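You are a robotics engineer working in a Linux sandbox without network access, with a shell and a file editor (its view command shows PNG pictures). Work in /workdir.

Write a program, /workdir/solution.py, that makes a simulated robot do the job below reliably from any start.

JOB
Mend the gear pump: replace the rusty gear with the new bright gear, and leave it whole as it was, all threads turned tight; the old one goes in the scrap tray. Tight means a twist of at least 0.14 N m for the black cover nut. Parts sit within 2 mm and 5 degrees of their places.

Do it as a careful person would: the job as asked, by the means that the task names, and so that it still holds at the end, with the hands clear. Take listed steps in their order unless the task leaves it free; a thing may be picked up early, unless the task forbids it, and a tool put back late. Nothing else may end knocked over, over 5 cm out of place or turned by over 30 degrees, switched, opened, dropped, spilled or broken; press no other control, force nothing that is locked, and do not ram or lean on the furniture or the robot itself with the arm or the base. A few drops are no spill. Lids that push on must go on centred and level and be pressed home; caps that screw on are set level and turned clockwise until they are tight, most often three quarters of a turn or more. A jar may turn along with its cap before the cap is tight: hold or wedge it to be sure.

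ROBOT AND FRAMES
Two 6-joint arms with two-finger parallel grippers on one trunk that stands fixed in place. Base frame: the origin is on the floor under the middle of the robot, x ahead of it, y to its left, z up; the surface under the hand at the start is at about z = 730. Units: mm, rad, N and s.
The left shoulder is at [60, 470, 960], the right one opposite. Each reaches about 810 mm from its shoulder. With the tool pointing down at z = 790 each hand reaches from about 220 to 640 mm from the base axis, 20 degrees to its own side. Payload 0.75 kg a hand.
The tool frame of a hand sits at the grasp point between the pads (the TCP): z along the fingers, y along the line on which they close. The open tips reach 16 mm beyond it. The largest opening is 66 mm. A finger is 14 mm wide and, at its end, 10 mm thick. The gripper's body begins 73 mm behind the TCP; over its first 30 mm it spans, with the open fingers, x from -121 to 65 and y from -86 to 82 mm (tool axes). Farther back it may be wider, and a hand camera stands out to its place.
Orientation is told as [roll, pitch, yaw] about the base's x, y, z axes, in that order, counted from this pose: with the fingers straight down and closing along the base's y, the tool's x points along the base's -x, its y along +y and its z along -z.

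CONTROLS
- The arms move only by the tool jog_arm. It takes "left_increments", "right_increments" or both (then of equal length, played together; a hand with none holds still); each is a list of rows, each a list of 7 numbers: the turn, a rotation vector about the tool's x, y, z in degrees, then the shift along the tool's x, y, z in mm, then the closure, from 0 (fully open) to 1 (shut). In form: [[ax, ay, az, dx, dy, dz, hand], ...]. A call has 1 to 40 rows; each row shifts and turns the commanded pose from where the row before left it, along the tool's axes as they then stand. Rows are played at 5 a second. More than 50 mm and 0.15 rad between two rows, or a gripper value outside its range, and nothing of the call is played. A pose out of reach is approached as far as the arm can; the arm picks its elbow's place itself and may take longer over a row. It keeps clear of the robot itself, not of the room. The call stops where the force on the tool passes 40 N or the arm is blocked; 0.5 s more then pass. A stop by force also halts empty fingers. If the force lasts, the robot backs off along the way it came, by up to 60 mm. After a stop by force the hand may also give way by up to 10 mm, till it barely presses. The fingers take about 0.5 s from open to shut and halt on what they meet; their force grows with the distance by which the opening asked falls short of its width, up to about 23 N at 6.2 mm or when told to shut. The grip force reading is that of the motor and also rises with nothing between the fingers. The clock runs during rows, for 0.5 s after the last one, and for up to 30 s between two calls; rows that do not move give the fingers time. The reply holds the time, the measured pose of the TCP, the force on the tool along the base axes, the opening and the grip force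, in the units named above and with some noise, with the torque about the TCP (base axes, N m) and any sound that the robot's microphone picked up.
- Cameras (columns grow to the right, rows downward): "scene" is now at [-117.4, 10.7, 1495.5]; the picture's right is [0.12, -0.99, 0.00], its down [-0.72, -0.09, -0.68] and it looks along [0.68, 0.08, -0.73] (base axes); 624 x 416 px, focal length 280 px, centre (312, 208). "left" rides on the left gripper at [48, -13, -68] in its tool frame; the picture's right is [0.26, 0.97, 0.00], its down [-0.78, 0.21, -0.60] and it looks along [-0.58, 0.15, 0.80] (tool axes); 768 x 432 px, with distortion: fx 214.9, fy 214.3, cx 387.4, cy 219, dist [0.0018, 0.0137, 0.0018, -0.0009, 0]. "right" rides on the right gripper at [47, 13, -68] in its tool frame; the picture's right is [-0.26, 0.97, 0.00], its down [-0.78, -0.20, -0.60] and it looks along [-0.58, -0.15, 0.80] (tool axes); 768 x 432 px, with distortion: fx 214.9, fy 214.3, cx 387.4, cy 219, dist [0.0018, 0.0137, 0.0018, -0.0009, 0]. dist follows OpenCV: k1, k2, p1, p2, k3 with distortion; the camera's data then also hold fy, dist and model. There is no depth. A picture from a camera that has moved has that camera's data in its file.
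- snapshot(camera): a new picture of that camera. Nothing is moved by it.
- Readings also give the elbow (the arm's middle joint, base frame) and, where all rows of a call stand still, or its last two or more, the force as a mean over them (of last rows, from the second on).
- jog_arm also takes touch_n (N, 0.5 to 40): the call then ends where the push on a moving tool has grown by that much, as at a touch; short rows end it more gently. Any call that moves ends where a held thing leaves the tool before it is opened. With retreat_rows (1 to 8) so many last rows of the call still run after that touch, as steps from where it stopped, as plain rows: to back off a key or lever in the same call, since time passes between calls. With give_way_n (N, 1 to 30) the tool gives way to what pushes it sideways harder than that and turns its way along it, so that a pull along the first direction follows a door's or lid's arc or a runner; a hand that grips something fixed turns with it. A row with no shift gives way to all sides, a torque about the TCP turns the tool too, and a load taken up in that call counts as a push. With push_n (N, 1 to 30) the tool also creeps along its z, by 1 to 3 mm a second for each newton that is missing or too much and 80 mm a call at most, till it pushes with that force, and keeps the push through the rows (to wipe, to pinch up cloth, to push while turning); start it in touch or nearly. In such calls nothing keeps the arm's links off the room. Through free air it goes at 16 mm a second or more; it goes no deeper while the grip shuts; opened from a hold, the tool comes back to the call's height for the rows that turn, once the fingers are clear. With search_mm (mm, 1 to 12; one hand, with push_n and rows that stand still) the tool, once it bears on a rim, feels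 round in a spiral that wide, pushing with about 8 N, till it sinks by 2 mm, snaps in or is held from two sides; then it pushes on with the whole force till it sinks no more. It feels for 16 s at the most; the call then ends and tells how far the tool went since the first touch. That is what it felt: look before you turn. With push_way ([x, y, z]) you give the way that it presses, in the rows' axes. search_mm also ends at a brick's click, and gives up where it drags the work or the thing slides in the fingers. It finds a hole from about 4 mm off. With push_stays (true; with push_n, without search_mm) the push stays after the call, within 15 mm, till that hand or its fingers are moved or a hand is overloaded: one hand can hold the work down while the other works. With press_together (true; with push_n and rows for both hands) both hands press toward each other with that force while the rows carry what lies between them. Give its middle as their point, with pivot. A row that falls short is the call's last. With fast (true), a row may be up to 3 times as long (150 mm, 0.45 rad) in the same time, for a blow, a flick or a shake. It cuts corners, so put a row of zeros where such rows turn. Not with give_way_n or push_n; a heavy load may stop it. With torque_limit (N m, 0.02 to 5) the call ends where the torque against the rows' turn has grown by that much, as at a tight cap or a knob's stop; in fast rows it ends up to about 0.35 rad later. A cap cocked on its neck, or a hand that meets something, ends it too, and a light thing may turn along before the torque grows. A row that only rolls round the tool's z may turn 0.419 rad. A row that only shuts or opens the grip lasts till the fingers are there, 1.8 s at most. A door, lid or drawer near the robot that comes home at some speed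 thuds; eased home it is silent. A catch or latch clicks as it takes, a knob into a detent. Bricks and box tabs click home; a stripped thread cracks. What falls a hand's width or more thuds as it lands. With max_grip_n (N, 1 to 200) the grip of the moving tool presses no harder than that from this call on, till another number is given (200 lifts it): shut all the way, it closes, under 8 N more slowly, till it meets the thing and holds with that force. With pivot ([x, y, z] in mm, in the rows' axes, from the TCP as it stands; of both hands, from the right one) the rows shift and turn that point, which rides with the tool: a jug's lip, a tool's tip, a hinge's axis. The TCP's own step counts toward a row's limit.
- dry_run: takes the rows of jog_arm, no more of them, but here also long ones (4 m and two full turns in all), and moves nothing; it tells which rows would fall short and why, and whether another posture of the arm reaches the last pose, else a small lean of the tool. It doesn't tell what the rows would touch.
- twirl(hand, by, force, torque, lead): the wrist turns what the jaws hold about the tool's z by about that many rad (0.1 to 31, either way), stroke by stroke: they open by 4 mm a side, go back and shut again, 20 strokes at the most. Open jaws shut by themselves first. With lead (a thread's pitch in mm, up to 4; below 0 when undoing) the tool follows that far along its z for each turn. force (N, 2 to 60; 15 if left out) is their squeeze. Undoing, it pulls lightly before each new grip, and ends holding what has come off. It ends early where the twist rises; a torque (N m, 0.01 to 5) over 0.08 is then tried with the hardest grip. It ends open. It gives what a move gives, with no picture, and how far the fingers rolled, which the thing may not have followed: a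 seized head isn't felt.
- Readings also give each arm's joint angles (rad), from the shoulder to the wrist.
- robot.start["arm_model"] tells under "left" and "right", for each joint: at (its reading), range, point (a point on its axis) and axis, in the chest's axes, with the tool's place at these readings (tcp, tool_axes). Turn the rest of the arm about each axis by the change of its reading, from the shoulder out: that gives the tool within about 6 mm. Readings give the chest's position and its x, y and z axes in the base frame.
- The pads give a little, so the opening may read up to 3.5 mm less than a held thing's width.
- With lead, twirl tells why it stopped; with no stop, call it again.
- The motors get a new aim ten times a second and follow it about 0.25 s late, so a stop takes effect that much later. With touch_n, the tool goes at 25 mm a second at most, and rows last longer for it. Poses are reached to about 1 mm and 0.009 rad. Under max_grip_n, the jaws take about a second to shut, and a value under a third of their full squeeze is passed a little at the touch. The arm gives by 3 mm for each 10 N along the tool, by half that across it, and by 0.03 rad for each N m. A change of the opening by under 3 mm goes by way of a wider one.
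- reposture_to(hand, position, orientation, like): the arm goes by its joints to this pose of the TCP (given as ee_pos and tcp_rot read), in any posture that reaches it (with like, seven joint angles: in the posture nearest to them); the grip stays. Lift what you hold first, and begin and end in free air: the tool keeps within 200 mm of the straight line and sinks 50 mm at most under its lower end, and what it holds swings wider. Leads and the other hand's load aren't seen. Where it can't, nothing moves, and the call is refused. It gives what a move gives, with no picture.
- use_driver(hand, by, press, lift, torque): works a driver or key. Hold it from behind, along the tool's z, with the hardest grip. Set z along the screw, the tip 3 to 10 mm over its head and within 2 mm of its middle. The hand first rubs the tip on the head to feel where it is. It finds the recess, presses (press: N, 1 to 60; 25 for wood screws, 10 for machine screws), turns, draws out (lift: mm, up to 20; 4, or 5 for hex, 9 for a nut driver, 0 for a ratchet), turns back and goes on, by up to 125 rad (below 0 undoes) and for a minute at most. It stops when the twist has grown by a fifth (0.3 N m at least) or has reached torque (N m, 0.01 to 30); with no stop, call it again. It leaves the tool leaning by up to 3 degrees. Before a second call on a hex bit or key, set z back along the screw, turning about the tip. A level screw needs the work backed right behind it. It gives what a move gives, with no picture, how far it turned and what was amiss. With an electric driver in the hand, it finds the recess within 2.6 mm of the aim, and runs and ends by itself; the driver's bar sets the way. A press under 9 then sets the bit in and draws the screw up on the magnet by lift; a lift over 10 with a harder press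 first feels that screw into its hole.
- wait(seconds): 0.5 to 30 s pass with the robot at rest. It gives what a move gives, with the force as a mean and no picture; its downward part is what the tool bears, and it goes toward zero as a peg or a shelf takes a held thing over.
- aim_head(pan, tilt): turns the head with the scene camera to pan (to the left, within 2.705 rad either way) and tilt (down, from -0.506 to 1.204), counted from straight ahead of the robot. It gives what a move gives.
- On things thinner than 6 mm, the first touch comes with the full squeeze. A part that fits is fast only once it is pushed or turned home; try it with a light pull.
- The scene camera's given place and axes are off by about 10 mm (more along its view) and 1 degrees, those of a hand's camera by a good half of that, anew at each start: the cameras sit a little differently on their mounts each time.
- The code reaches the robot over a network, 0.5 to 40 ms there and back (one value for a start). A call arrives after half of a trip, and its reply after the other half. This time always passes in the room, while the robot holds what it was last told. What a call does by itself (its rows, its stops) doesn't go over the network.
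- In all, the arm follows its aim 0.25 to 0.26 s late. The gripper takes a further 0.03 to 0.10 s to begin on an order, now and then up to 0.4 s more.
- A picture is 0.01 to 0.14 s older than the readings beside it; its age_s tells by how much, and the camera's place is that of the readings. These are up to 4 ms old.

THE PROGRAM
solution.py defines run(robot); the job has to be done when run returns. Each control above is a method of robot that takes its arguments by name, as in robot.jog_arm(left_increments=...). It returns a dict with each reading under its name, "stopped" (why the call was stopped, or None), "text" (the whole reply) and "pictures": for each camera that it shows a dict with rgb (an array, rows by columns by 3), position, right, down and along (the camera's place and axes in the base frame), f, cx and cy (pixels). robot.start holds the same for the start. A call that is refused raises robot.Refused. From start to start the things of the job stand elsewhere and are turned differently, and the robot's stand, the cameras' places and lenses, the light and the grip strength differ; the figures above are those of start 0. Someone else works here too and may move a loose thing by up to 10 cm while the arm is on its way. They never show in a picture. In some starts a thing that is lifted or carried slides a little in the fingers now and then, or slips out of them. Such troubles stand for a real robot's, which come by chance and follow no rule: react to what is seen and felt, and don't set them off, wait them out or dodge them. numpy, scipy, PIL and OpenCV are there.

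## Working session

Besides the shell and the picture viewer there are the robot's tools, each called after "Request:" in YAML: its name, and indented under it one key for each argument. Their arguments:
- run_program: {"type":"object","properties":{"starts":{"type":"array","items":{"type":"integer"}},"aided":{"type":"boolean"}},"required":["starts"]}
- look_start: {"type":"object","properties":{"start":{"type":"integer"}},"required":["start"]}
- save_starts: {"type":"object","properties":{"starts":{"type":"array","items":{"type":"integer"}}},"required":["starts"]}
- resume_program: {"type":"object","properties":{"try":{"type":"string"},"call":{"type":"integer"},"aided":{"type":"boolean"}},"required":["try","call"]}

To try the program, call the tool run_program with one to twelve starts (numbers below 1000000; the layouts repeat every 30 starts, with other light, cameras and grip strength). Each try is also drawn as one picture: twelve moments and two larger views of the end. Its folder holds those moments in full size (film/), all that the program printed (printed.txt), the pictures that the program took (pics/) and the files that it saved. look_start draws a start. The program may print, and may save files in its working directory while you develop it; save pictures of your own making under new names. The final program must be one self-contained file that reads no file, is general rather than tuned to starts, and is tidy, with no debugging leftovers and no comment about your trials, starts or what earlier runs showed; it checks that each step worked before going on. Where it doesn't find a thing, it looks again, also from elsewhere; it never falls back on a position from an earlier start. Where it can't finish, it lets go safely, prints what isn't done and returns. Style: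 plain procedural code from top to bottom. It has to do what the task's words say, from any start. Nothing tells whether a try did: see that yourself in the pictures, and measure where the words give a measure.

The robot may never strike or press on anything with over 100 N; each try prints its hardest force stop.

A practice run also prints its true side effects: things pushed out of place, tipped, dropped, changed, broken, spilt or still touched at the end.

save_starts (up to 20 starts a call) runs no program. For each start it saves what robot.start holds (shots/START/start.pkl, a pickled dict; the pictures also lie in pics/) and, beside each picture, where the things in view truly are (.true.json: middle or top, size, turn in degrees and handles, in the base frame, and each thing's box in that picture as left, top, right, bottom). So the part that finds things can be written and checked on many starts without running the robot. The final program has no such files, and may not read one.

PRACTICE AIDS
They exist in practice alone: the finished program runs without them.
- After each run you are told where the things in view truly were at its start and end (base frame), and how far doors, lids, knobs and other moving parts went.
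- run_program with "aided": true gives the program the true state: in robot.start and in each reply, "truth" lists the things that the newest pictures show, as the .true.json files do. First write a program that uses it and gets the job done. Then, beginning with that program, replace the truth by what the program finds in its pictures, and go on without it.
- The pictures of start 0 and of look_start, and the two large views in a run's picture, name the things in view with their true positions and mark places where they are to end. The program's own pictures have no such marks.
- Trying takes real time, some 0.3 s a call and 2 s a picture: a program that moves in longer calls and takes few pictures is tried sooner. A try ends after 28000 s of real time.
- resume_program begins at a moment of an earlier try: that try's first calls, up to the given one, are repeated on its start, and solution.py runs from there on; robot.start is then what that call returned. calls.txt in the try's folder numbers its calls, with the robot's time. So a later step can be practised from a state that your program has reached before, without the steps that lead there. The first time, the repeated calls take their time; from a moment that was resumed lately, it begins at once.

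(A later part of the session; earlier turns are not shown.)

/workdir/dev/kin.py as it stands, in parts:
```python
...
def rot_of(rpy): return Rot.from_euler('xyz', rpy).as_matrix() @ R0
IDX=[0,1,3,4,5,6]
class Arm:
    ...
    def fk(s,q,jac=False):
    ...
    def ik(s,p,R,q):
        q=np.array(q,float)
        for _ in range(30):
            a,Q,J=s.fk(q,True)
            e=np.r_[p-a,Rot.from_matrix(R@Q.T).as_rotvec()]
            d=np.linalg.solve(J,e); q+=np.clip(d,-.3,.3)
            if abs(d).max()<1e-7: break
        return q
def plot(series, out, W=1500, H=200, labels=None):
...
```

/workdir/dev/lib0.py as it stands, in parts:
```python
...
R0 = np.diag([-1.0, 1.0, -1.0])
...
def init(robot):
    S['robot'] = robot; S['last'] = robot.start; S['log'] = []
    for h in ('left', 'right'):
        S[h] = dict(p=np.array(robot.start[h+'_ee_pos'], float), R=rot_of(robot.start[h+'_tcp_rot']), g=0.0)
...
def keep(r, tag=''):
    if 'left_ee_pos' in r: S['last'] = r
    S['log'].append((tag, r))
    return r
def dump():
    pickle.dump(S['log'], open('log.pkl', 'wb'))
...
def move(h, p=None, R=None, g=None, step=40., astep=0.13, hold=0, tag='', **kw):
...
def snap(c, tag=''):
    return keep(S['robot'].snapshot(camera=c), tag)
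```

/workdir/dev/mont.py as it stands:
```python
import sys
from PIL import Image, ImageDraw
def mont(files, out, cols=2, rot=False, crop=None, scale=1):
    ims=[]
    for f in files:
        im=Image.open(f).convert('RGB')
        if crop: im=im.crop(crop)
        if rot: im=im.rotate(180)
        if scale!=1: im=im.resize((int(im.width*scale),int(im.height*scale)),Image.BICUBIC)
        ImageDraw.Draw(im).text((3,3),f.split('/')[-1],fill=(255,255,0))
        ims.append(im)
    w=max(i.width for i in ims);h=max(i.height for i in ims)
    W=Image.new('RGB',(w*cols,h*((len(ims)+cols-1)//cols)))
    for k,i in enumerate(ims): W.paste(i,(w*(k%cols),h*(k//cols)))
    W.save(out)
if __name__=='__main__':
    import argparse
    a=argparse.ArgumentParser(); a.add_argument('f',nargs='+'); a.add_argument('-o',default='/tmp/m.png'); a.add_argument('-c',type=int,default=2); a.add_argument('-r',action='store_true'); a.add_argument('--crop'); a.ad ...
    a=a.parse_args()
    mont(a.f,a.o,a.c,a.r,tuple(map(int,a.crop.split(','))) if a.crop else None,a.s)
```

View /tmp/a.png

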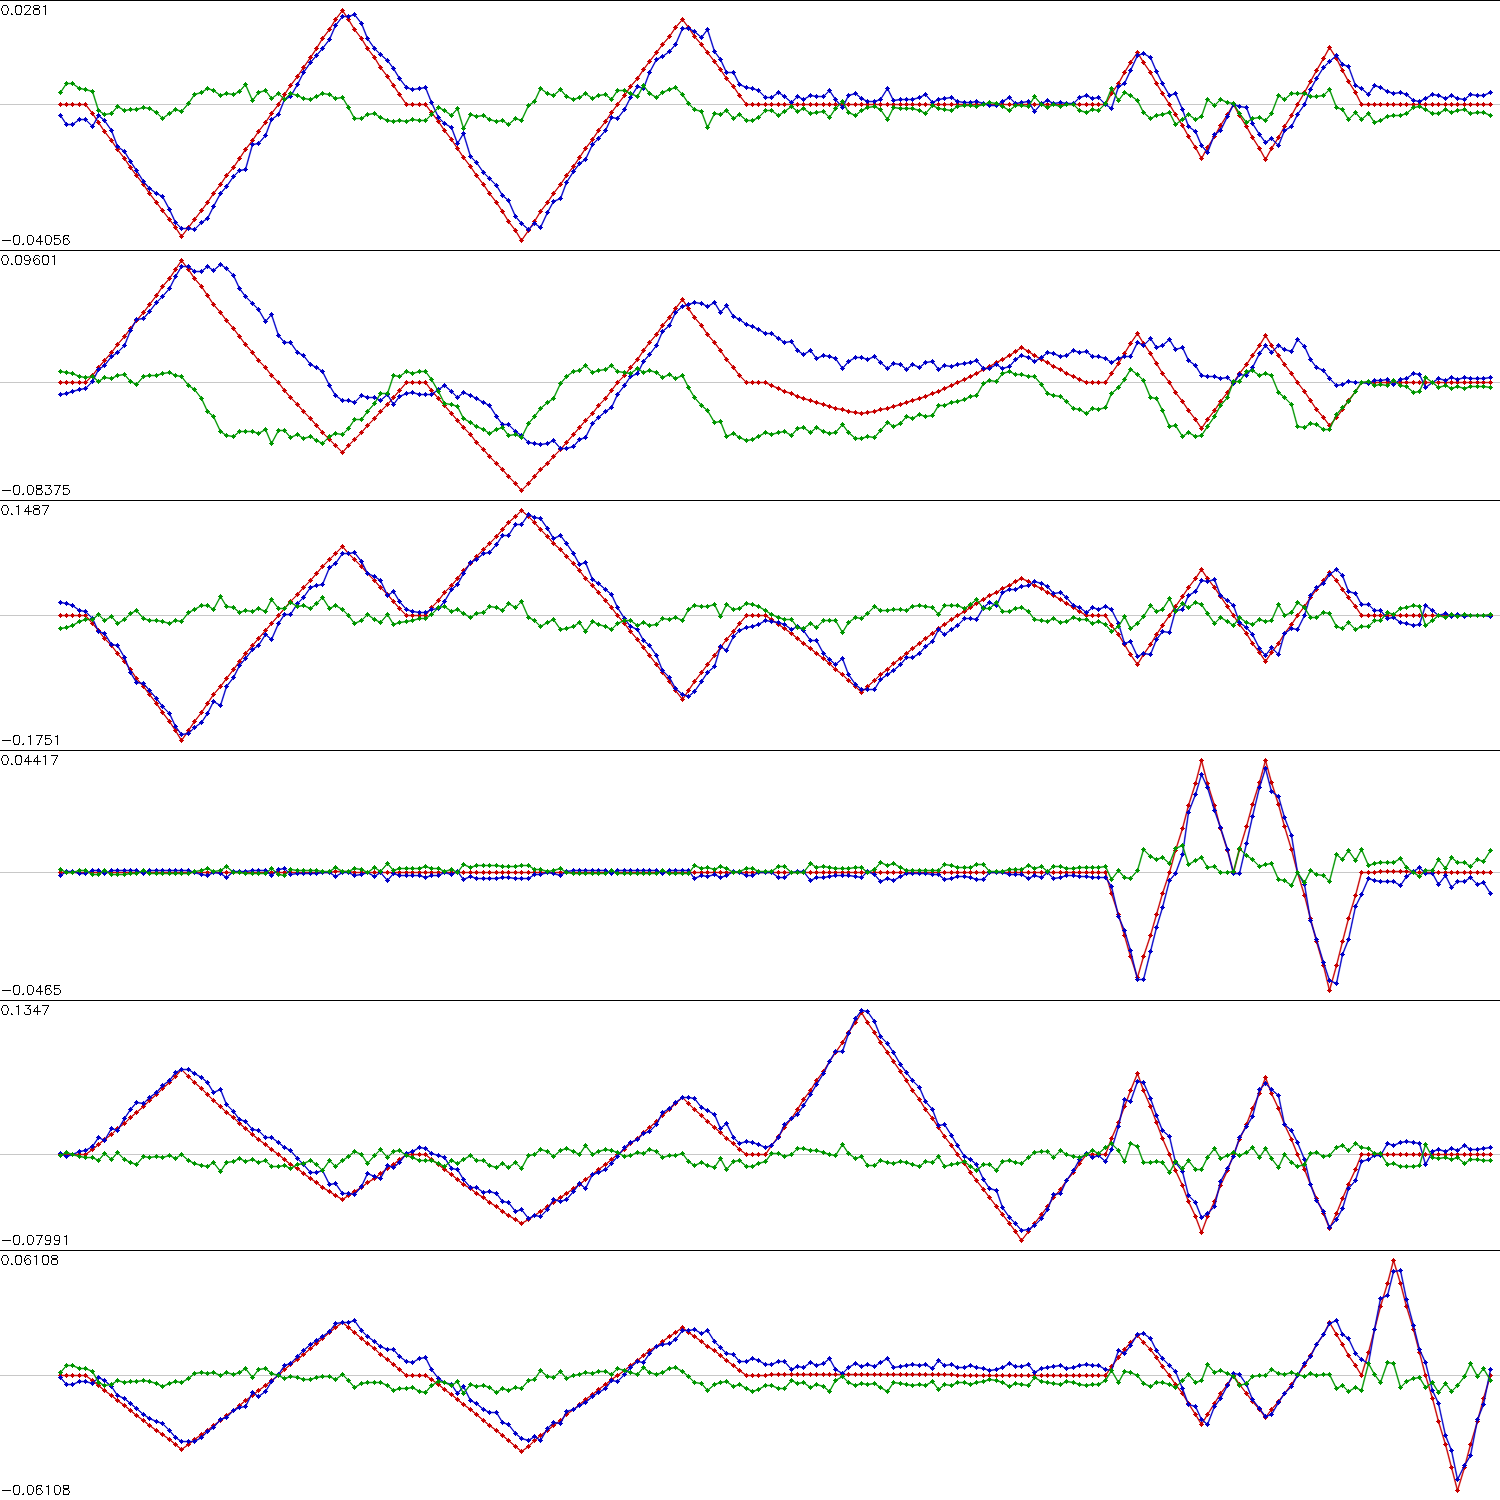

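View /tmp/b.png

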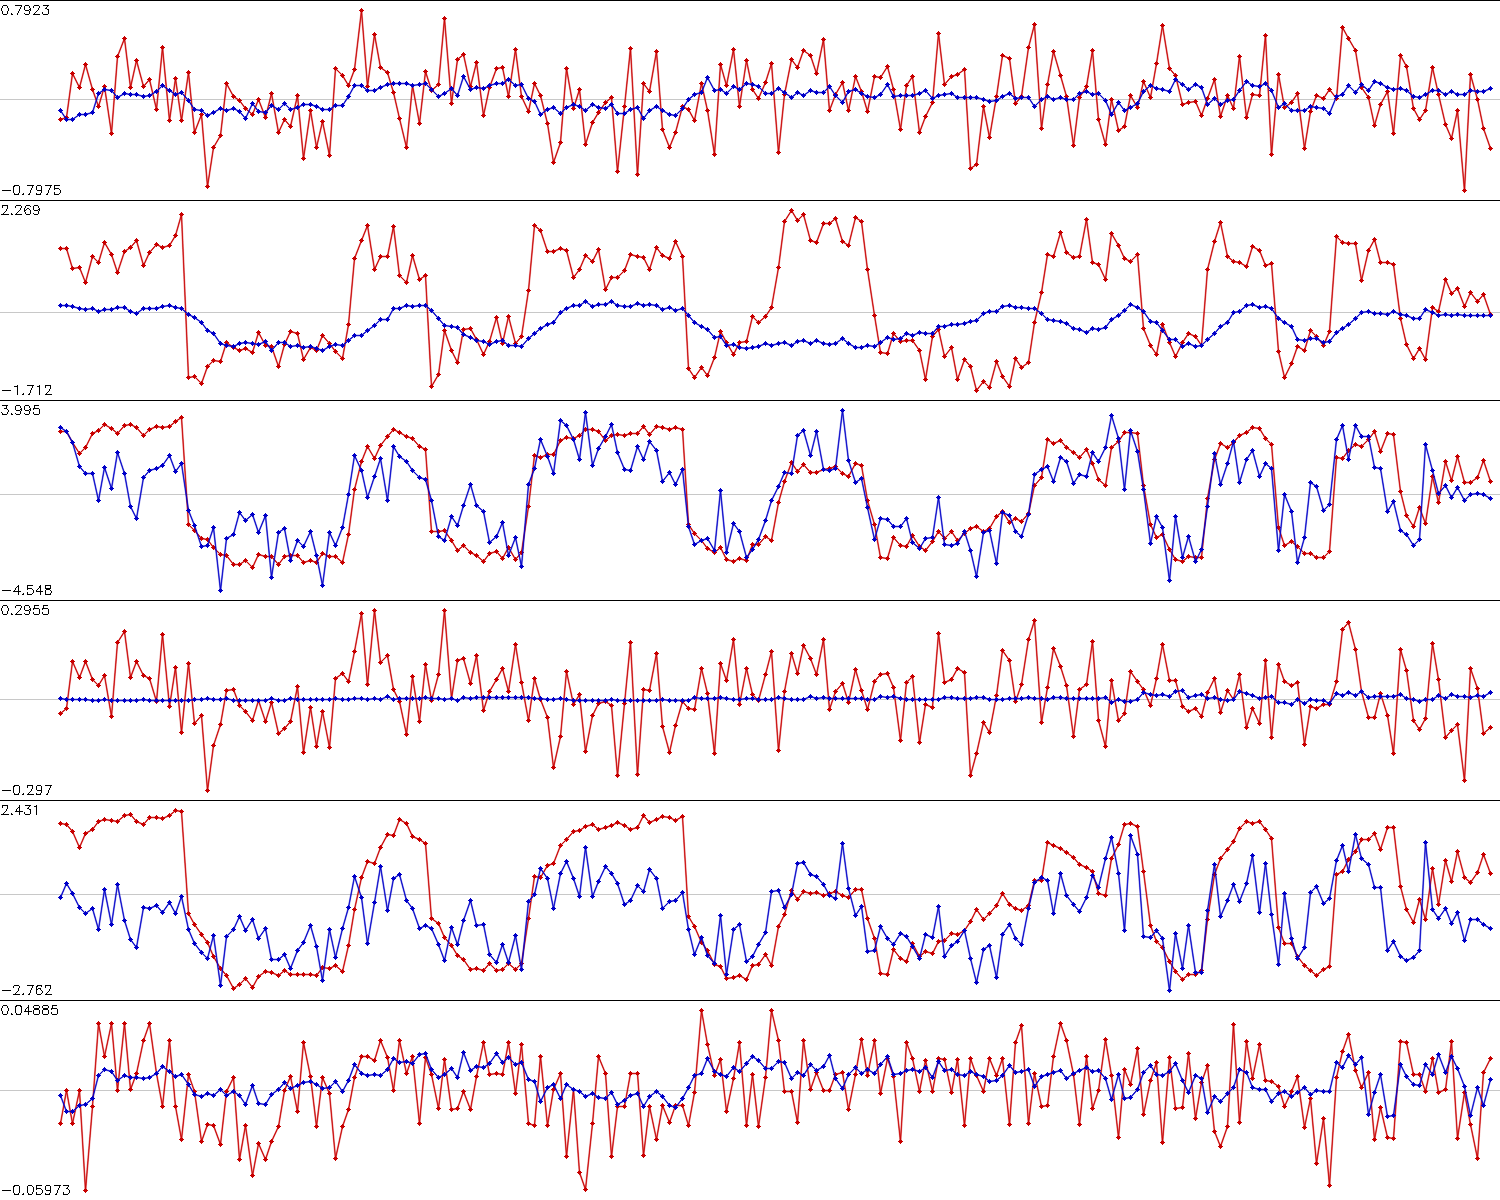

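```bash
cd /workdir; python3 -c "
import pickle, json, numpy as np
for s in range(30):
    T={}
    for c in ['scene','left','right']:
        for t in json.load(open(f'shots/{s}/pics/000_{c}.true.json'))['things']:
            if 'centre' in t: T[t['name']]=t
    d=pickle.load(open(f'shots/{s}/start.pkl','rb'))
    o=[]
    c=np.array(T['gold pump cover']['centre'][:2])
    D=lambda p,s:np.hypot(p[0]-60,p[1]-470*s)
    o.append('farnut L %d R %d'%(D(c+[17.5,-43.5],1),D(c+[17.5,-43.5],-1)))
    for n in ['gold pump cover','bright gear','scrap tray']:
        p=T[n]['centre']; o.append('%s L %d R %d'%(n.split()[-1],D(p,1),D(p,-1)))
    print(s,' | '.join(o), d['chest position'], d['chest axes'][0])
"
cat > /tmp/a.py <<'EOF'
import sys; sys.path.insert(0,'dev')
from kin import *
np.set_printoptions(precision=4,suppress=True,linewidth=200)
L=pickle.load(open('runs/005_start0/log.pkl','rb'))
A=Arm(L[0][1],'left'); B=Arm(L[0][1],'right')
E=[];F=[];Q=[];QC=[];RO=[]
for t,r in L:
    if 'cmd' not in r: continue
    q=np.array(r['left_joint angles'])[IDX]; Q.append(q);QC.append(A.ik(*r['cmd'],q))
    p,R=A.fk(q); E.append(np.r_[p-r['left_ee_pos'],Rot.from_matrix(R@rot_of(r['left_tcp_rot']).T).as_rotvec()*1000])
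    F.append(np.r_[r['right_ee_pos'],B.fk(np.array(r['right_joint angles'])[IDX])[0]])
E=np.array(E);F=np.array(F);F-=F.mean(0);Q=np.array(Q);QC=np.array(QC)
plot([list(E.T[:3]),list(E.T[3:]),list(F.T[:3]),list(F.T[3:])]+[[(QC-Q)[:,i]] for i in range(6)],'/tmp/a.png',H=160)
EOF
python3 /tmp/a.py
```

```text
0 farnut L 585 R 626 | cover L 541 R 651 | gear L 733 R 544 | tray L 641 R 452 [0.3, -0.1, 959.9] [1.0, 0.0, 0.0]
1 farnut L 584 R 627 | cover L 540 R 652 | gear L 705 R 476 | tray L 534 R 548 [0.4, 0.5, 959.9] [1.0, 0.0004, 0.0]
2 farnut L 585 R 626 | cover L 541 R 651 | gear L 671 R 546 | tray L 670 R 403 [0.5, -0.1, 960.0] [1.0, 0.0, 0.0]
3 farnut L 552 R 736 | cover L 512 R 762 | gear L 654 R 708 | tray L 611 R 561 [0.3, 0.6, 960.1] [1.0, 0.0, 0.0]
4 farnut L 584 R 696 | cover L 542 R 721 | gear L 649 R 533 | tray L 819 R 597 [0.1, 0.0, 959.7] [1.0, 0.0, 0.0]
5 farnut L 584 R 627 | cover L 540 R 652 | gear L 737 R 489 | tray L 640 R 392 [0.1, 0.5, 959.5] [1.0, 0.0004, 0.0]
6 farnut L 584 R 627 | cover L 540 R 652 | gear L 699 R 560 | tray L 632 R 404 [-1.0, 0.1, 959.1] [1.0, 0.0004, 0.0]
7 farnut L 585 R 626 | cover L 541 R 651 | gear L 705 R 614 | tray L 609 R 473 [0.9, -0.2, 960.2] [1.0, 0.0, 0.0]
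8 farnut L 585 R 626 | cover L 541 R 651 | gear L 674 R 540 | tray L 656 R 409 [0.4, 0.6, 960.0] [1.0, 0.0, 0.0]
9 farnut L 619 R 658 | cover L 576 R 681 | gear L 743 R 556 | tray L 583 R 484 [0.9, -0.7, 959.4] [1.0, 0.0, 0.0]
10 farnut L 584 R 627 | cover L 540 R 652 | gear L 663 R 575 | tray L 586 R 441 [-0.2, 0.5, 959.4] [1.0, 0.0004, 0.0]
11 farnut L 585 R 626 | cover L 541 R 651 | gear L 691 R 607 | tray L 588 R 448 [0.3, -1.0, 959.8] [1.0, 0.0, 0.0]
12 farnut L 584 R 696 | cover L 542 R 721 | gear L 672 R 621 | tray L 643 R 502 [0.2, 0.3, 960.3] [1.0, 0.0, 0.0]
13 farnut L 584 R 627 | cover L 540 R 652 | gear L 746 R 542 | tray L 548 R 499 [-0.2, -0.1, 958.9] [1.0, 0.0004, 0.0]
14 farnut L 548 R 667 | cover L 505 R 694 | gear L 687 R 502 | tray L 533 R 546 [-0.4, 0.1, 958.7] [1.0, 0.0004, 0.0]
15 farnut L 548 R 667 | cover L 505 R 694 | gear L 674 R 601 | tray L 582 R 524 [0.3, -0.4, 959.6] [1.0, 0.0004, 0.0]
16 farnut L 584 R 627 | cover L 540 R 652 | gear L 711 R 625 | tray L 597 R 466 [0.7, -1.2, 961.1] [1.0, 0.0004, 0.0]
17 farnut L 548 R 667 | cover L 505 R 694 | gear L 649 R 554 | tray L 512 R 535 [0.5, 0.7, 959.3] [1.0, 0.0004, 0.0]
18 farnut L 585 R 626 | cover L 541 R 651 | gear L 728 R 499 | tray L 631 R 451 [-0.8, 0.6, 961.0] [1.0, 0.0, 0.0]
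19 farnut L 585 R 626 | cover L 541 R 651 | gear L 737 R 540 | tray L 714 R 412 [0.1, -0.8, 959.7] [1.0, 0.0, 0.0]
20 farnut L 585 R 626 | cover L 541 R 651 | gear L 682 R 531 | tray L 595 R 471 [-0.2, -0.3, 958.5] [1.0, 0.0, 0.0]
21 farnut L 584 R 627 | cover L 540 R 652 | gear L 730 R 523 | tray L 665 R 430 [-0.3, 0.1, 959.6] [1.0, 0.0004, 0.0]
22 farnut L 585 R 626 | cover L 541 R 651 | gear L 742 R 489 | tray L 551 R 487 [-0.4, 0.6, 959.9] [1.0, 0.0, 0.0]
23 farnut L 585 R 626 | cover L 541 R 651 | gear L 684 R 514 | tray L 662 R 417 [0.0, -0.1, 959.3] [1.0, 0.0, 0.0]
24 farnut L 584 R 627 | cover L 540 R 652 | gear L 696 R 510 | tray L 635 R 435 [0.2, 0.2, 960.4] [1.0, 0.0004, 0.0]
25 farnut L 584 R 696 | cover L 542 R 721 | gear L 640 R 611 | tray L 479 R 575 [0.8, 0.5, 960.9] [1.0, 0.0, 0.0]
26 farnut L 584 R 627 | cover L 540 R 652 | gear L 691 R 539 | tray L 680 R 395 [-0.7, -0.2, 959.1] [1.0, 0.0004, 0.0]
27 farnut L 585 R 626 | cover L 541 R 651 | gear L 694 R 577 | tray L 620 R 466 [0.2, 0.7, 959.6] [1.0, 0.0, 0.0]
28 farnut L 584 R 627 | cover L 540 R 652 | gear L 704 R 532 | tray L 642 R 421 [-0.2, 0.4, 959.4] [1.0, 0.0004, 0.0]
29 farnut L 548 R 667 | cover L 505 R 693 | gear L 677 R 529 | tray L 550 R 481 [0.1, -0.5, 958.9] [1.0, 0.0, 0.0]
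```

View /tmp/a.png

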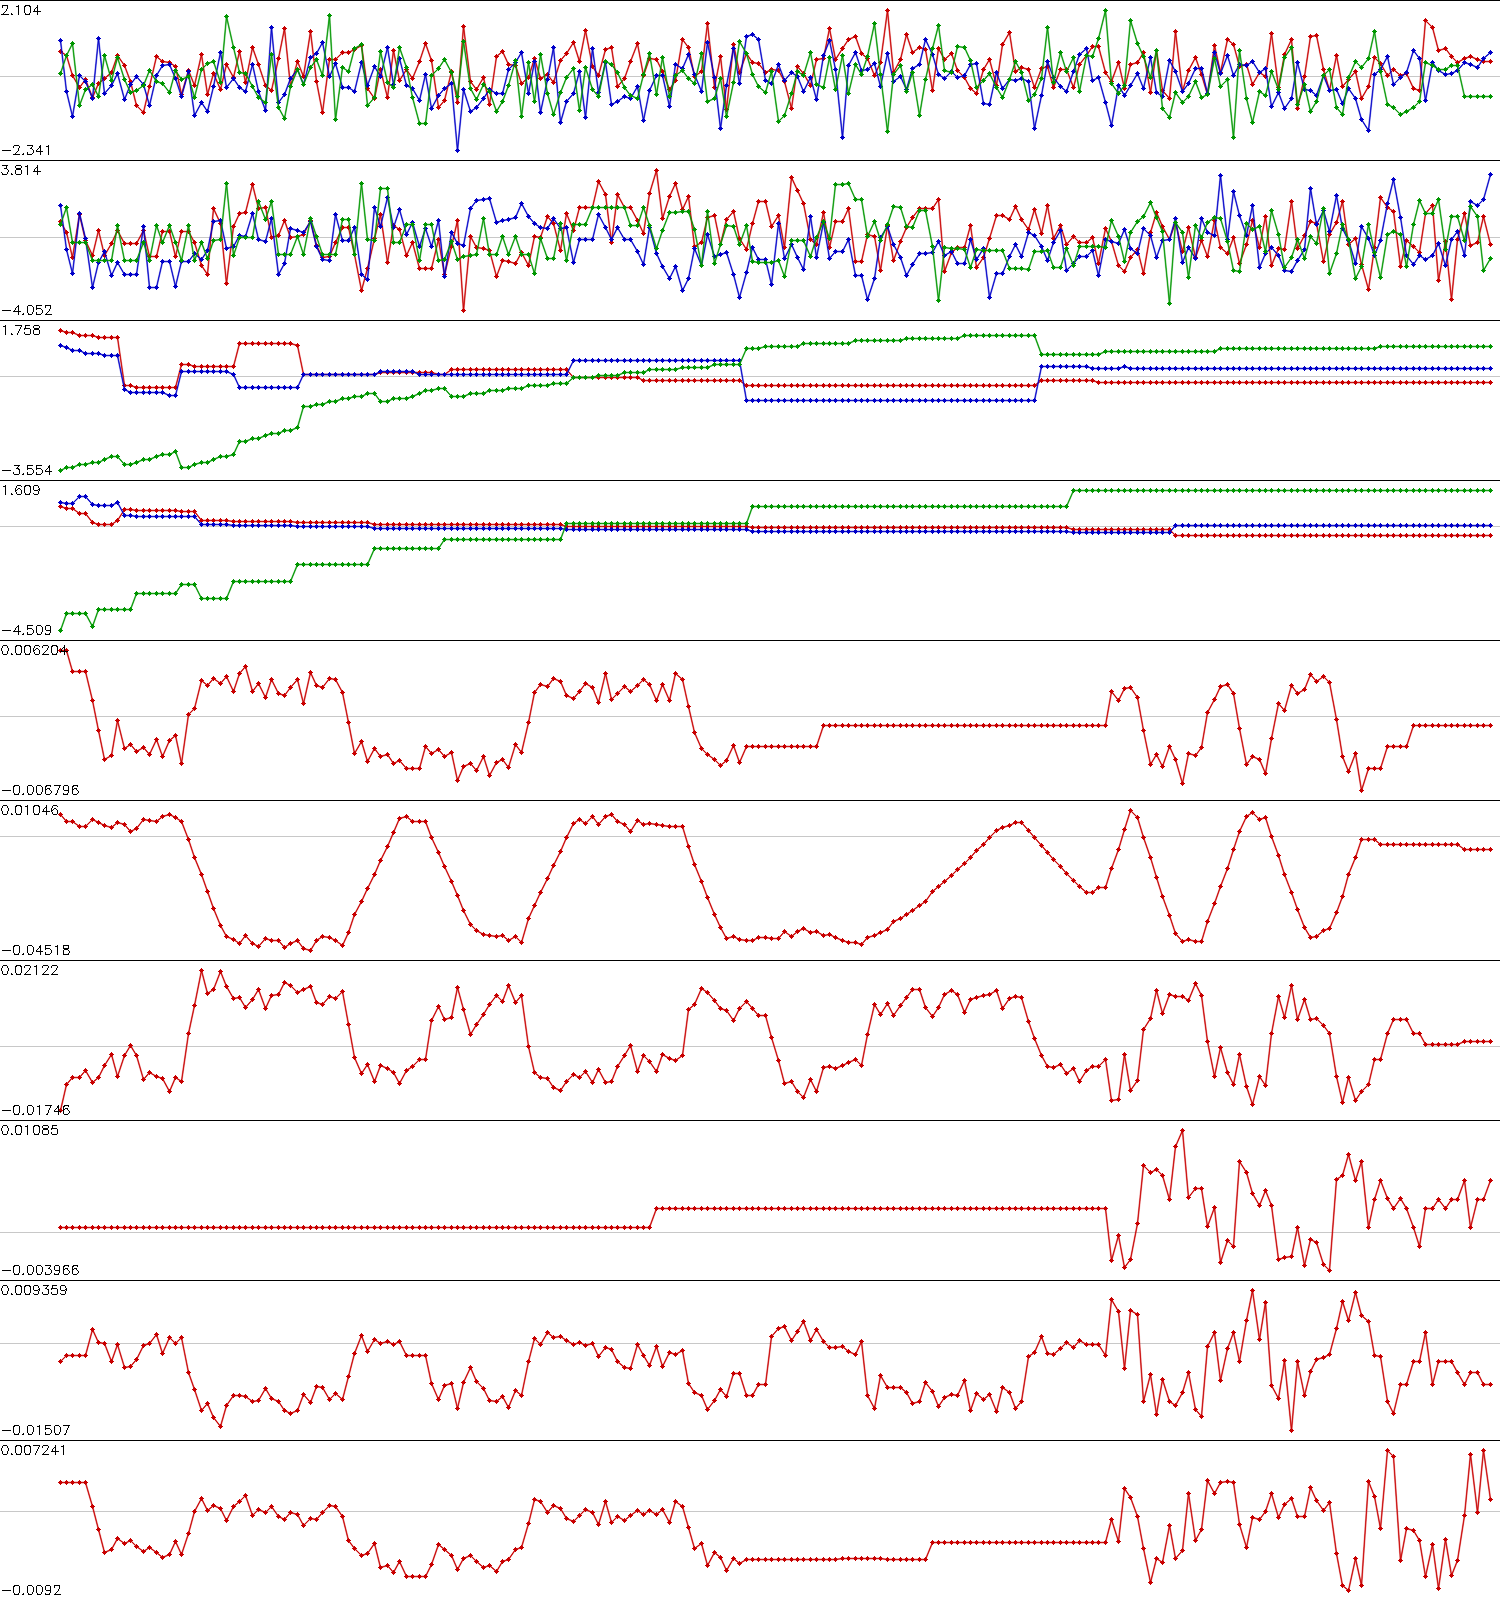

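```bash
cd /workdir; cat > dev/e3.py <<'EOF'
def run(robot):
    init(robot)
    keep(robot.start,'start')
    move('right', [330, -200, 900], R0, 0.0)
    move('left', [300, 220, 930], R0, 0.0)
    for g in (0,0.2,0.4,0.6,0.8,1.0,0.0):
        keep(robot.jog_arm(left_increments=[[0,0,0,0,0,0,g]]*4,right_increments=[[0,0,0,0,0,0,g]]*4),'grip')
        snap('left','fing'); snap('right','fing')
    for p,a in [([425,70,960],[0,0,0]),([400,70,900],[0,0,0]),([400,70,870],[0,0,0]),([425,116,870],[0,0,0]),([442,27,870],[0,0,0]),([407,27,870],[0,0,0]),
                ([425,70,880],[0,0,-.8]),([425,70,880],[0,0,-1.57]),([425,110,880],[0,0,-1.57]),([425,70,930],[0,0,-1.57]),([425,70,900],[0,0,0]),([425,70,900],[0,0,.8]),([425,70,880],[0,0,1.57]),([425,30,880],[0,0,1.57]),([400,70,900],[0,0,0]),
                ([370,70,860],[0,-.5,0]),([360,70,830],[0,-.7,0]),([360,70,900],[0,0,0]),([380,150,880],[0,-.3,-.8])]:
        move('left',p,rot_of(a),hold=3); snap('left','pump')
    dump()
EOF
cat dev/lib0.py dev/e3.py > solution.py
```

```text
(no output)
```

Request:
run_program:
  starts: [0,1,2]
  aided: true

```text
start 0: the program ran to its end; ended at 56 s after 61 calls; force stops 0; side effects: none; picture: runs/006_start0/film.png
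truly, at the start (base frame, mm): bright gear middle [484.0, -128.0, 764.0], turned -99.0 degrees; blue gear housing middle [425.0, 70.0, 792.0], turned -90.0 degrees; gold pump cover middle [425.0, 70.0, 814.0], turned -90.0 degrees; black cover nut middle [425.0, 116.0, 827.0], turned -90.0 degrees; black cover nut middle [407.0, 27.0, 827.0], turned -90.0 degrees; black cover nut middle [442.0, 27.0, 827.0], turned -90.0 degrees; scrap tray top [334.0, -110.0, 734.0], turned 162.0 degrees; yellow nut driver middle [495.0, 230.0, 804.0], turned -90.0 degrees; scrap tray middle [334.0, -110.0, 744.0], turned 162.0 degrees; forged piston middle [315.0, -341.0, 791.0], turned -90.0 degrees; gear carton middle [484.0, -128.0, 740.0], turned -99.0 degrees; black guide plate middle [293.0, 478.0, 764.0], turned -90.0 degrees
truly, at the end (base frame, mm): bright gear middle [484.0, -128.0, 764.0], turned -99.0 degrees; blue gear housing middle [425.0, 70.0, 792.0], turned -90.0 degrees; gold pump cover middle [425.0, 70.0, 814.0], turned -90.0 degrees; black cover nut middle [425.0, 116.0, 827.0], turned -90.0 degrees; black cover nut middle [407.0, 27.0, 827.0], turned -90.0 degrees; black cover nut middle [442.0, 27.0, 827.0], turned -90.0 degrees; scrap tray top [334.0, -110.0, 734.0], turned 162.0 degrees; yellow nut driver middle [495.0, 230.0, 804.0], turned -90.0 degrees; forged piston middle [315.0, -341.0, 791.0], turned -90.0 degrees; scrap tray middle [334.0, -110.0, 744.0], turned 162.0 degrees; gear carton middle [484.0, -128.0, 740.0], turned -99.0 degrees; red pin button middle [315.0, -447.0, 747.0], turned 90.0 degrees; gear pump leaflet middle [688.0, 103.0, 863.0], turned -81.0 degrees; steel wrist pin middle [315.0, -495.0, 769.0], turned 90.0 degrees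; black guide plate middle [293.0, 478.0, 764.0], turned -90.0 degrees; rocker stud middle [285.0, 538.0, 761.0], turned 90.0 degrees
 [1.8 2.6 5.5] [ 0.   -0.06  0.17] F [-8.2, 9.7, -4.0] T [-0.1, -0.12, 0.0] w 65.8 0.2 None t 17.9
 move left [400.  70. 900.] err [ -0.6   3.9 -13.9] [ 1.55  1.26 -0.02] F [8.4, -8.2, -1.1] T [0.12, 0.08, -0.02] w 65.8 0.1 None t 19.5
 move left [400.  70. 870.] err [2.4 1.3 5.1] [ 0.06 -0.11  0.06] F [2.5, -2.6, 2.4] T [0.09, 0.07, 0.03] w 65.8 0.1 None t 20.9
 move left [425. 116. 870.] err [  0.6   0.8 -14. ] [1.43 1.43 0.1 ] F [7.2, -7.3, -0.5] T [0.09, 0.07, -0.03] w 65.8 0.0 None t 22.5
 move left [442.  27. 870.] err [4.1 1.1 5. ] [ 0.17 -0.06  0.11] F [-9.8, 11.9, -2.2] T [-0.12, -0.07, 0.0] w 65.8 0.0 None t 24.3
 move left [407.  27. 870.] err [  2.    2.4 -18.1] [1.83 1.38 0.04] F [9.4, -12.0, -0.7] T [0.14, 0.09, 0.01] w 65.8 0.1 None t 25.7
 move left [425.  70. 880.] err [ -1.9   1.2 -17.1] [1.72 1.44 0.11] F [9.1, -10.0, -1.3] T [0.15, 0.08, 0.05] w 65.8 0.1 None t 28.3
 move left [425.  70. 880.] err [ -1.    1.  -15.7] [1.89 1.5  0.31] F [-0.6, -0.3, -3.1] T [-0.11, -0.09, -0.02] w 65.8 0.0 None t 30.7
 move left [425. 110. 880.] err [ -2.1   0.2 -15.2] [ 1.43  1.26 -0.04] F [7.6, -7.1, -0.9] T [0.14, 0.07, 0.03] w 65.8 0.1 None t 32.1
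 move left [425.  70. 930.] err [1.5 3.8 3.4] [ 0.11 -0.17 -0.06] F [-7.3, 8.9, -2.7] T [-0.1, -0.1, 0.03] w 65.8 0.1 None t 33.7
 move left [425.  70. 900.] err [ 2.7 -1.7  8.5] [-0.17 -0.4  -0.  ] F [1.8, -1.3, 2.3] T [0.11, 0.05, -0.03] w 65.8 0.1 None t 37.5
 move left [425.  70. 900.] err [1.7 0.  3.7] [-0.04 -0.04 -0.29] F [-1.0, 3.4, -0.2] T [-0.14, -0.09, -0.03] w 65.8 0.1 None t 40.1
 move left [425.  70. 880.] err [ 3.7 -1.8  8.2] [-0.29 -0.4  -0.06] F [1.2, -1.4, 1.6] T [0.13, 0.06, -0.02] w 65.8 0.2 None t 42.5
 move left [425.  30. 880.] err [1.7 1.7 4.9] [-0.   -0.06  0.06] F [-9.0, 11.2, -1.3] T [-0.13, -0.07, 0.01] w 65.8 0.2 None t 44.0
 move left [400.  70. 900.] err [ -0.1   0.3 -16.9] [ 1.89  1.26 -0.14] F [7.7, -9.9, 0.2] T [0.14, 0.06, 0.02] w 65.8 0.1 None t 47.8
 move left [370.  70. 860.] err [  0.9   1.7 -13.3] [1.92 0.79 0.11] F [3.8, -6.8, -2.0] T [0.1, 0.06, 0.11] w 65.8 0.2 None t 49.8
 move left [360.  70. 830.] err [ 3.4 -1.2  7.5] [-0.52 -0.4   0.3 ] F [0.8, -1.0, 3.1] T [0.13, 0.0, 0.11] w 65.8 0.0 None t 51.4
 move left [360.  70. 900.] err [-0.9 -0.5  3.9] [ 0.23 -0.46 -0.06] F [-5.9, 6.9, -0.2] T [-0.09, -0.14, -0.03] w 65.8 0.1 None t 53.8
 move left [380. 150. 880.] err [ -0.3   1.  -10.9] [1.22 0.96 0.11] F [5.7, -5.7, -0.1] T [0.12, 0.12, 0.0] w 65.8 0.0 None t 56.4

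start 1: the program ran to its end; ended at 53 s after 61 calls; force stops 0; side effects: none; picture: runs/006_start1/film.png
truly, at the start (base frame, mm): bright gear middle [407.0, -144.0, 764.0], turned -78.0 degrees; blue gear housing middle [425.0, 71.0, 792.0], turned -90.0 degrees; gold pump cover middle [425.0, 71.0, 814.0], turned -90.0 degrees; black cover nut middle [425.0, 116.0, 827.0], turned -90.0 degrees; black cover nut middle [407.0, 27.0, 827.0], turned -90.0 degrees; black cover nut middle [442.0, 27.0, 827.0], turned -90.0 degrees; scrap tray top [328.0, 8.0, 734.0], turned 90.0 degrees; scrap tray middle [328.0, 8.0, 744.0], turned 90.0 degrees; gear carton middle [407.0, -144.0, 740.0], turned -78.0 degrees; yellow nut driver middle [495.0, 230.0, 804.0], turned -90.0 degrees; forged piston middle [315.0, -341.0, 791.0], turned -90.0 degrees; gear pump leaflet middle [695.0, 55.0, 863.0], turned -83.0 degrees; black guide plate middle [293.0, 478.0, 764.0], turned -90.0 degrees
truly, at the end (base frame, mm): bright gear middle [407.0, -144.0, 764.0], turned -78.0 degrees; blue gear housing middle [425.0, 71.0, 792.0], turned -90.0 degrees; gold pump cover middle [425.0, 71.0, 814.0], turned -90.0 degrees; black cover nut middle [425.0, 116.0, 827.0], turned -90.0 degrees; black cover nut middle [407.0, 27.0, 827.0], turned -90.0 degrees; black cover nut middle [442.0, 27.0, 827.0], turned -90.0 degrees; scrap tray top [328.0, 8.0, 734.0], turned 90.0 degrees; yellow nut driver middle [495.0, 230.0, 804.0], turned -90.0 degrees; forged piston middle [315.0, -341.0, 791.0], turned -90.0 degrees; gear carton middle [407.0, -144.0, 740.0], turned -78.0 degrees; scrap tray middle [328.0, 8.0, 744.0], turned 90.0 degrees; red pin button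 middle [315.0, -447.0, 747.0], turned 90.0 degrees; steel wrist pin middle [315.0, -495.0, 769.0], turned 90.0 degrees; gear pump leaflet middle [695.0, 55.0, 863.0], turned -83.0 degrees; black guide plate middle [293.0, 478.0, 764.0], turned -90.0 degrees; rocker stud middle [285.0, 538.0, 761.0], turned 90.0 degrees
7 -0.12] F [-8.5, 10.1, -3.5] T [-0.11, -0.15, -0.02] w 65.6 0.2 None t 16.2
 move left [400.  70. 900.] err [ -1.   -0.1 -15.1] [ 1.32  1.26 -0.13] F [8.3, -7.4, -0.9] T [0.12, 0.11, -0.02] w 65.6 0.0 None t 17.8
 move left [400.  70. 870.] err [ 1.2 -1.8  0.5] [-0.17  0.06 -0.11] F [2.7, -2.2, 2.0] T [0.14, 0.13, -0.05] w 65.6 0.0 None t 19.1
 move left [425. 116. 870.] err [ -1.1  -0.8 -13.3] [ 1.03  1.2  -0.13] F [6.0, -7.0, -0.8] T [0.11, 0.1, -0.02] w 65.6 0.1 None t 20.6
 move left [442.  27. 870.] err [0.4 0.2 1.3] [-0.17  0.   -0.06] F [-3.3, 4.7, -0.4] T [-0.03, -0.02, -0.03] w 65.6 0.1 None t 22.4
 move left [407.  27. 870.] err [ -0.1   1.7 -17.6] [ 1.26  1.14 -0.18] F [9.2, -11.2, -0.1] T [0.14, 0.16, -0.01] w 65.6 0.0 None t 23.7
 move left [425.  70. 880.] err [ -3.1  -1.2 -16.4] [1.48 1.36 0.17] F [7.2, -7.7, 0.1] T [0.15, 0.09, 0.03] w 65.6 0.1 None t 26.2
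 move left [425.  70. 880.] err [ -2.8   0.4 -16.2] [ 1.32  1.14 -0.16] F [4.1, -4.7, -1.7] T [0.03, -0.03, 0.04] w 65.6 0.1 None t 28.5
 move left [425. 110. 880.] err [ -1.7  -0.2 -15.4] [ 1.09  1.37 -0.22] F [6.8, -6.5, -1.0] T [0.17, 0.09, -0.02] w 65.6 0.1 None t 29.8
 move left [425.  70. 930.] err [0.  1.8 2.3] [-0.29  0.   -0.29] F [-6.9, 8.4, -2.8] T [-0.13, -0.11, -0.01] w 65.6 0.0 None t 31.4
 move left [425.  70. 900.] err [ 0.3 -0.8  4.5] [-0.34 -0.17 -0.17] F [0.6, -0.8, 1.2] T [-0.01, 0.06, -0.04] w 65.6 0.1 None t 35.1
 move left [425.  70. 900.] err [-1.2  0.3  0.8] [-0.08  0.08 -0.23] F [1.8, -1.7, 2.2] T [0.18, 0.11, -0.02] w 65.6 0.2 None t 37.6
 move left [425.  70. 880.] err [ 1.1 -0.6  3.7] [-0.46 -0.34 -0.17] F [1.4, -2.6, 2.7] T [0.08, 0.18, 0.01] w 65.6 0.2 None t 40.0
 move left [425.  30. 880.] err [-1.7  0.2  1.3] [-0.06 -0.23 -0.06] F [-8.5, 10.1, -2.1] T [-0.07, -0.15, -0.02] w 65.6 0.1 None t 41.3
 move left [400.  70. 900.] err [ -2.3  -0.1 -16. ] [ 1.32  1.09 -0.3 ] F [5.4, -8.4, -0.4] T [0.13, 0.03, 0.01] w 65.6 0.1 None t 45.0
 move left [370.  70. 860.] err [  0.5   1.5 -12.4] [1.21 0.74 0.25] F [3.7, -7.3, -1.2] T [0.15, 0.04, 0.09] w 65.6 0.1 None t 47.0
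 move left [360.  70. 830.] err [ 2.5 -2.   7.6] [-0.7  -0.24  0.44] F [0.9, -2.0, 2.5] T [0.16, -0.01, 0.12] w 65.6 0.0 None t 48.5
 move left [360.  70. 900.] err [-1.9 -0.5  1.3] [-0.17  0.06  0.  ] F [-5.3, 6.8, -1.9] T [-0.15, -0.16, 0.01] w 65.6 0.1 None t 50.8
 move left [380. 150. 880.] err [-1.9 -0.9 -9.5] [ 0.95  0.92 -0.17] F [4.5, -4.9, -0.4] T [0.18, 0.08, -0.02] w 65.6 0.1 None t 53.3

start 2: the program ran to its end; ended at 56 s after 61 calls; force stops 0; side effects: none; picture: runs/006_start2/film.png
truly, at the start (base frame, mm): bright gear middle [444.0, -81.0, 764.0], turned -92.0 degrees; blue gear housing middle [425.0, 70.0, 792.0], turned -90.0 degrees; gold pump cover middle [425.0, 70.0, 814.0], turned -90.0 degrees; black cover nut middle [425.0, 116.0, 827.0], turned -90.0 degrees; black cover nut middle [407.0, 27.0, 827.0], turned -90.0 degrees; black cover nut middle [442.0, 27.0, 827.0], turned -90.0 degrees; scrap tray top [309.0, -153.0, 734.0], turned -101.0 degrees; yellow nut driver middle [495.0, 230.0, 804.0], turned -90.0 degrees; scrap tray middle [309.0, -153.0, 744.0], turned -101.0 degrees; gear carton middle [444.0, -81.0, 740.0], turned -92.0 degrees; forged piston middle [315.0, -341.0, 791.0], turned -90.0 degrees; gear pump leaflet middle [660.0, -3.0, 863.0], turned -87.0 degrees; black guide plate middle [293.0, 478.0, 764.0], turned -90.0 degrees; rocker stud middle [285.0, 538.0, 761.0], turned 90.0 degrees; red pin button middle [315.0, -447.0, 747.0], turned 90.0 degrees; rocker stud middle [285.0, 574.0, 761.0], turned 90.0 degrees
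truly, at the end (base frame, mm): bright gear middle [444.0, -81.0, 764.0], turned -92.0 degrees; blue gear housing middle [425.0, 70.0, 792.0], turned -90.0 degrees; gold pump cover middle [425.0, 70.0, 814.0], turned -90.0 degrees; black cover nut middle [425.0, 116.0, 827.0], turned -90.0 degrees; black cover nut middle [407.0, 27.0, 827.0], turned -90.0 degrees; black cover nut middle [442.0, 27.0, 827.0], turned -90.0 degrees; scrap tray top [309.0, -153.0, 734.0], turned -101.0 degrees; yellow nut driver middle [495.0, 230.0, 804.0], turned -90.0 degrees; scrap tray middle [309.0, -153.0, 744.0], turned -101.0 degrees; forged piston middle [315.0, -341.0, 791.0], turned -90.0 degrees; gear carton middle [444.0, -81.0, 740.0], turned -92.0 degrees; red pin button middle [315.0, -447.0, 747.0], turned 90.0 degrees; gear pump leaflet middle [660.0, -3.0, 863.0], turned -87.0 degrees; steel wrist pin middle [315.0, -495.0, 769.0], turned 90.0 degrees; black guide plate middle [293.0, 478.0, 764.0], turned -90.0 degrees; rocker stud middle [285.0, 538.0, 761.0], turned 90.0 degrees
err [-0.8  2.5  1.8] [ 0.06 -0.17 -0.23] F [-8.5, 9.3, -1.9] T [-0.12, -0.12, 0.03] w 66.0 0.1 None t 17.8
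 move left [400.  70. 900.] err [  1.2   2.5 -14.2] [ 1.09  0.86 -0.12] F [6.9, -6.7, -0.3] T [0.12, 0.11, 0.01] w 66.0 0.1 None t 19.4
 move left [400.  70. 870.] err [1.9 2.7 2.1] [-0.11 -0.06 -0.11] F [3.8, -3.1, 1.6] T [0.14, 0.12, 0.03] w 66.0 0.1 None t 20.8
 move left [425. 116. 870.] err [ -2.3  -0.4 -14.8] [ 1.09  1.2  -0.18] F [7.9, -6.5, 0.0] T [0.12, 0.12, 0.03] w 66.0 0.1 None t 22.4
 move left [442.  27. 870.] err [ 0.3 -0.1  1. ] [ 0.06 -0.   -0.17] F [-8.7, 11.2, -1.6] T [-0.13, -0.1, -0.04] w 66.0 0.0 None t 24.1
 move left [407.  27. 870.] err [ -1.1   3.  -18.8] [ 1.66  1.15 -0.07] F [9.1, -11.0, 0.4] T [0.1, 0.12, -0.03] w 66.0 0.1 None t 25.5
 move left [425.  70. 880.] err [ -1.2  -0.3 -15.6] [1.64 1.11 0.17] F [7.5, -9.0, -1.9] T [0.07, 0.13, -0.02] w 66.0 0.1 None t 28.1
 move left [425.  70. 880.] err [ -3.4   2.9 -14.6] [ 1.61  1.2  -0.21] F [5.0, -6.6, -1.1] T [0.05, 0.04, 0.02] w 66.0 0.1 None t 30.4
 move left [425. 110. 880.] err [ -2.9   0.8 -13.5] [ 1.49  1.26 -0.1 ] F [6.6, -7.9, -2.1] T [0.1, 0.1, 0.0] w 66.0 0.1 None t 31.8
 move left [425.  70. 930.] err [1.4 3.6 3.6] [ 0.17 -0.29 -0.12] F [-6.9, 7.9, -1.5] T [-0.13, -0.05, 0.0] w 66.0 0.1 None t 33.4
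 move left [425.  70. 900.] err [0.2 0.4 3.9] [ 0.  -0.4  0. ] F [-5.4, 6.5, -1.5] T [-0.14, -0.05, -0.01] w 66.0 0.1 None t 37.1
 move left [425.  70. 900.] err [-0.2 -0.5  4.3] [ 0.2  -0.2  -0.34] F [-6.1, 6.9, -1.4] T [-0.11, -0.04, -0.01] w 66.0 0.0 None t 39.7
 move left [425.  70. 880.] err [ 0.3 -1.9  8.6] [-0.35 -0.51 -0.4 ] F [1.3, -1.6, 3.2] T [0.12, 0.05, -0.02] w 66.0 0.1 None t 42.1
 move left [425.  30. 880.] err [1.6 2.2 3.5] [-0.06 -0.17  0.  ] F [-4.7, 6.2, 0.2] T [-0.04, 0.03, -0.02] w 66.0 0.0 None t 43.5
 move left [400.  70. 900.] err [ -1.8  -0.5 -15.2] [1.37 0.75 0.16] F [7.2, -8.0, -0.2] T [0.08, 0.09, 0.03] w 66.0 0.0 None t 47.2
 move left [370.  70. 860.] err [  2.    4.5 -13. ] [1.62 0.45 0.01] F [4.6, -6.7, -1.5] T [0.09, 0.07, 0.08] w 66.0 0.1 None t 49.2
 move left [360.  70. 830.] err [ 3.2 -2.5  7.3] [-0.3  -0.69  0.08] F [0.7, -1.0, 2.6] T [0.1, 0.0, 0.1] w 66.0 0.1 None t 50.8
 move left [360.  70. 900.] err [-0.8  0.9  1.8] [-0.12 -0.17 -0.29] F [-5.3, 6.7, -0.7] T [-0.09, -0.1, 0.01] w 66.0 0.0 None t 53.1
 move left [380. 150. 880.] err [-0.9 -0.8 -8.6] [0.94 0.76 0.03] F [4.5, -5.8, -1.1] T [0.19, 0.1, 0.0] w 66.0 0.0 None t 55.7
```

```bash
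cd /workdir; ls runs/006_start0/pics/*.png | wc -l; F=$(ls runs/006_start0/pics/*left.png | tail -19); python3 dev/mont.py $F -c 4 -s 0.62 -o /tmp/a.png; F=$(ls runs/006_start0/pics/*left.png | sed -n '2p;5p;7p'; ls runs/006_start1/pics/*left.png | sed -n '2p;5p;7p'); python3 dev/mont.py $F -c 3 -s 0.8 -o /tmp/b.png
```

```text
36
```

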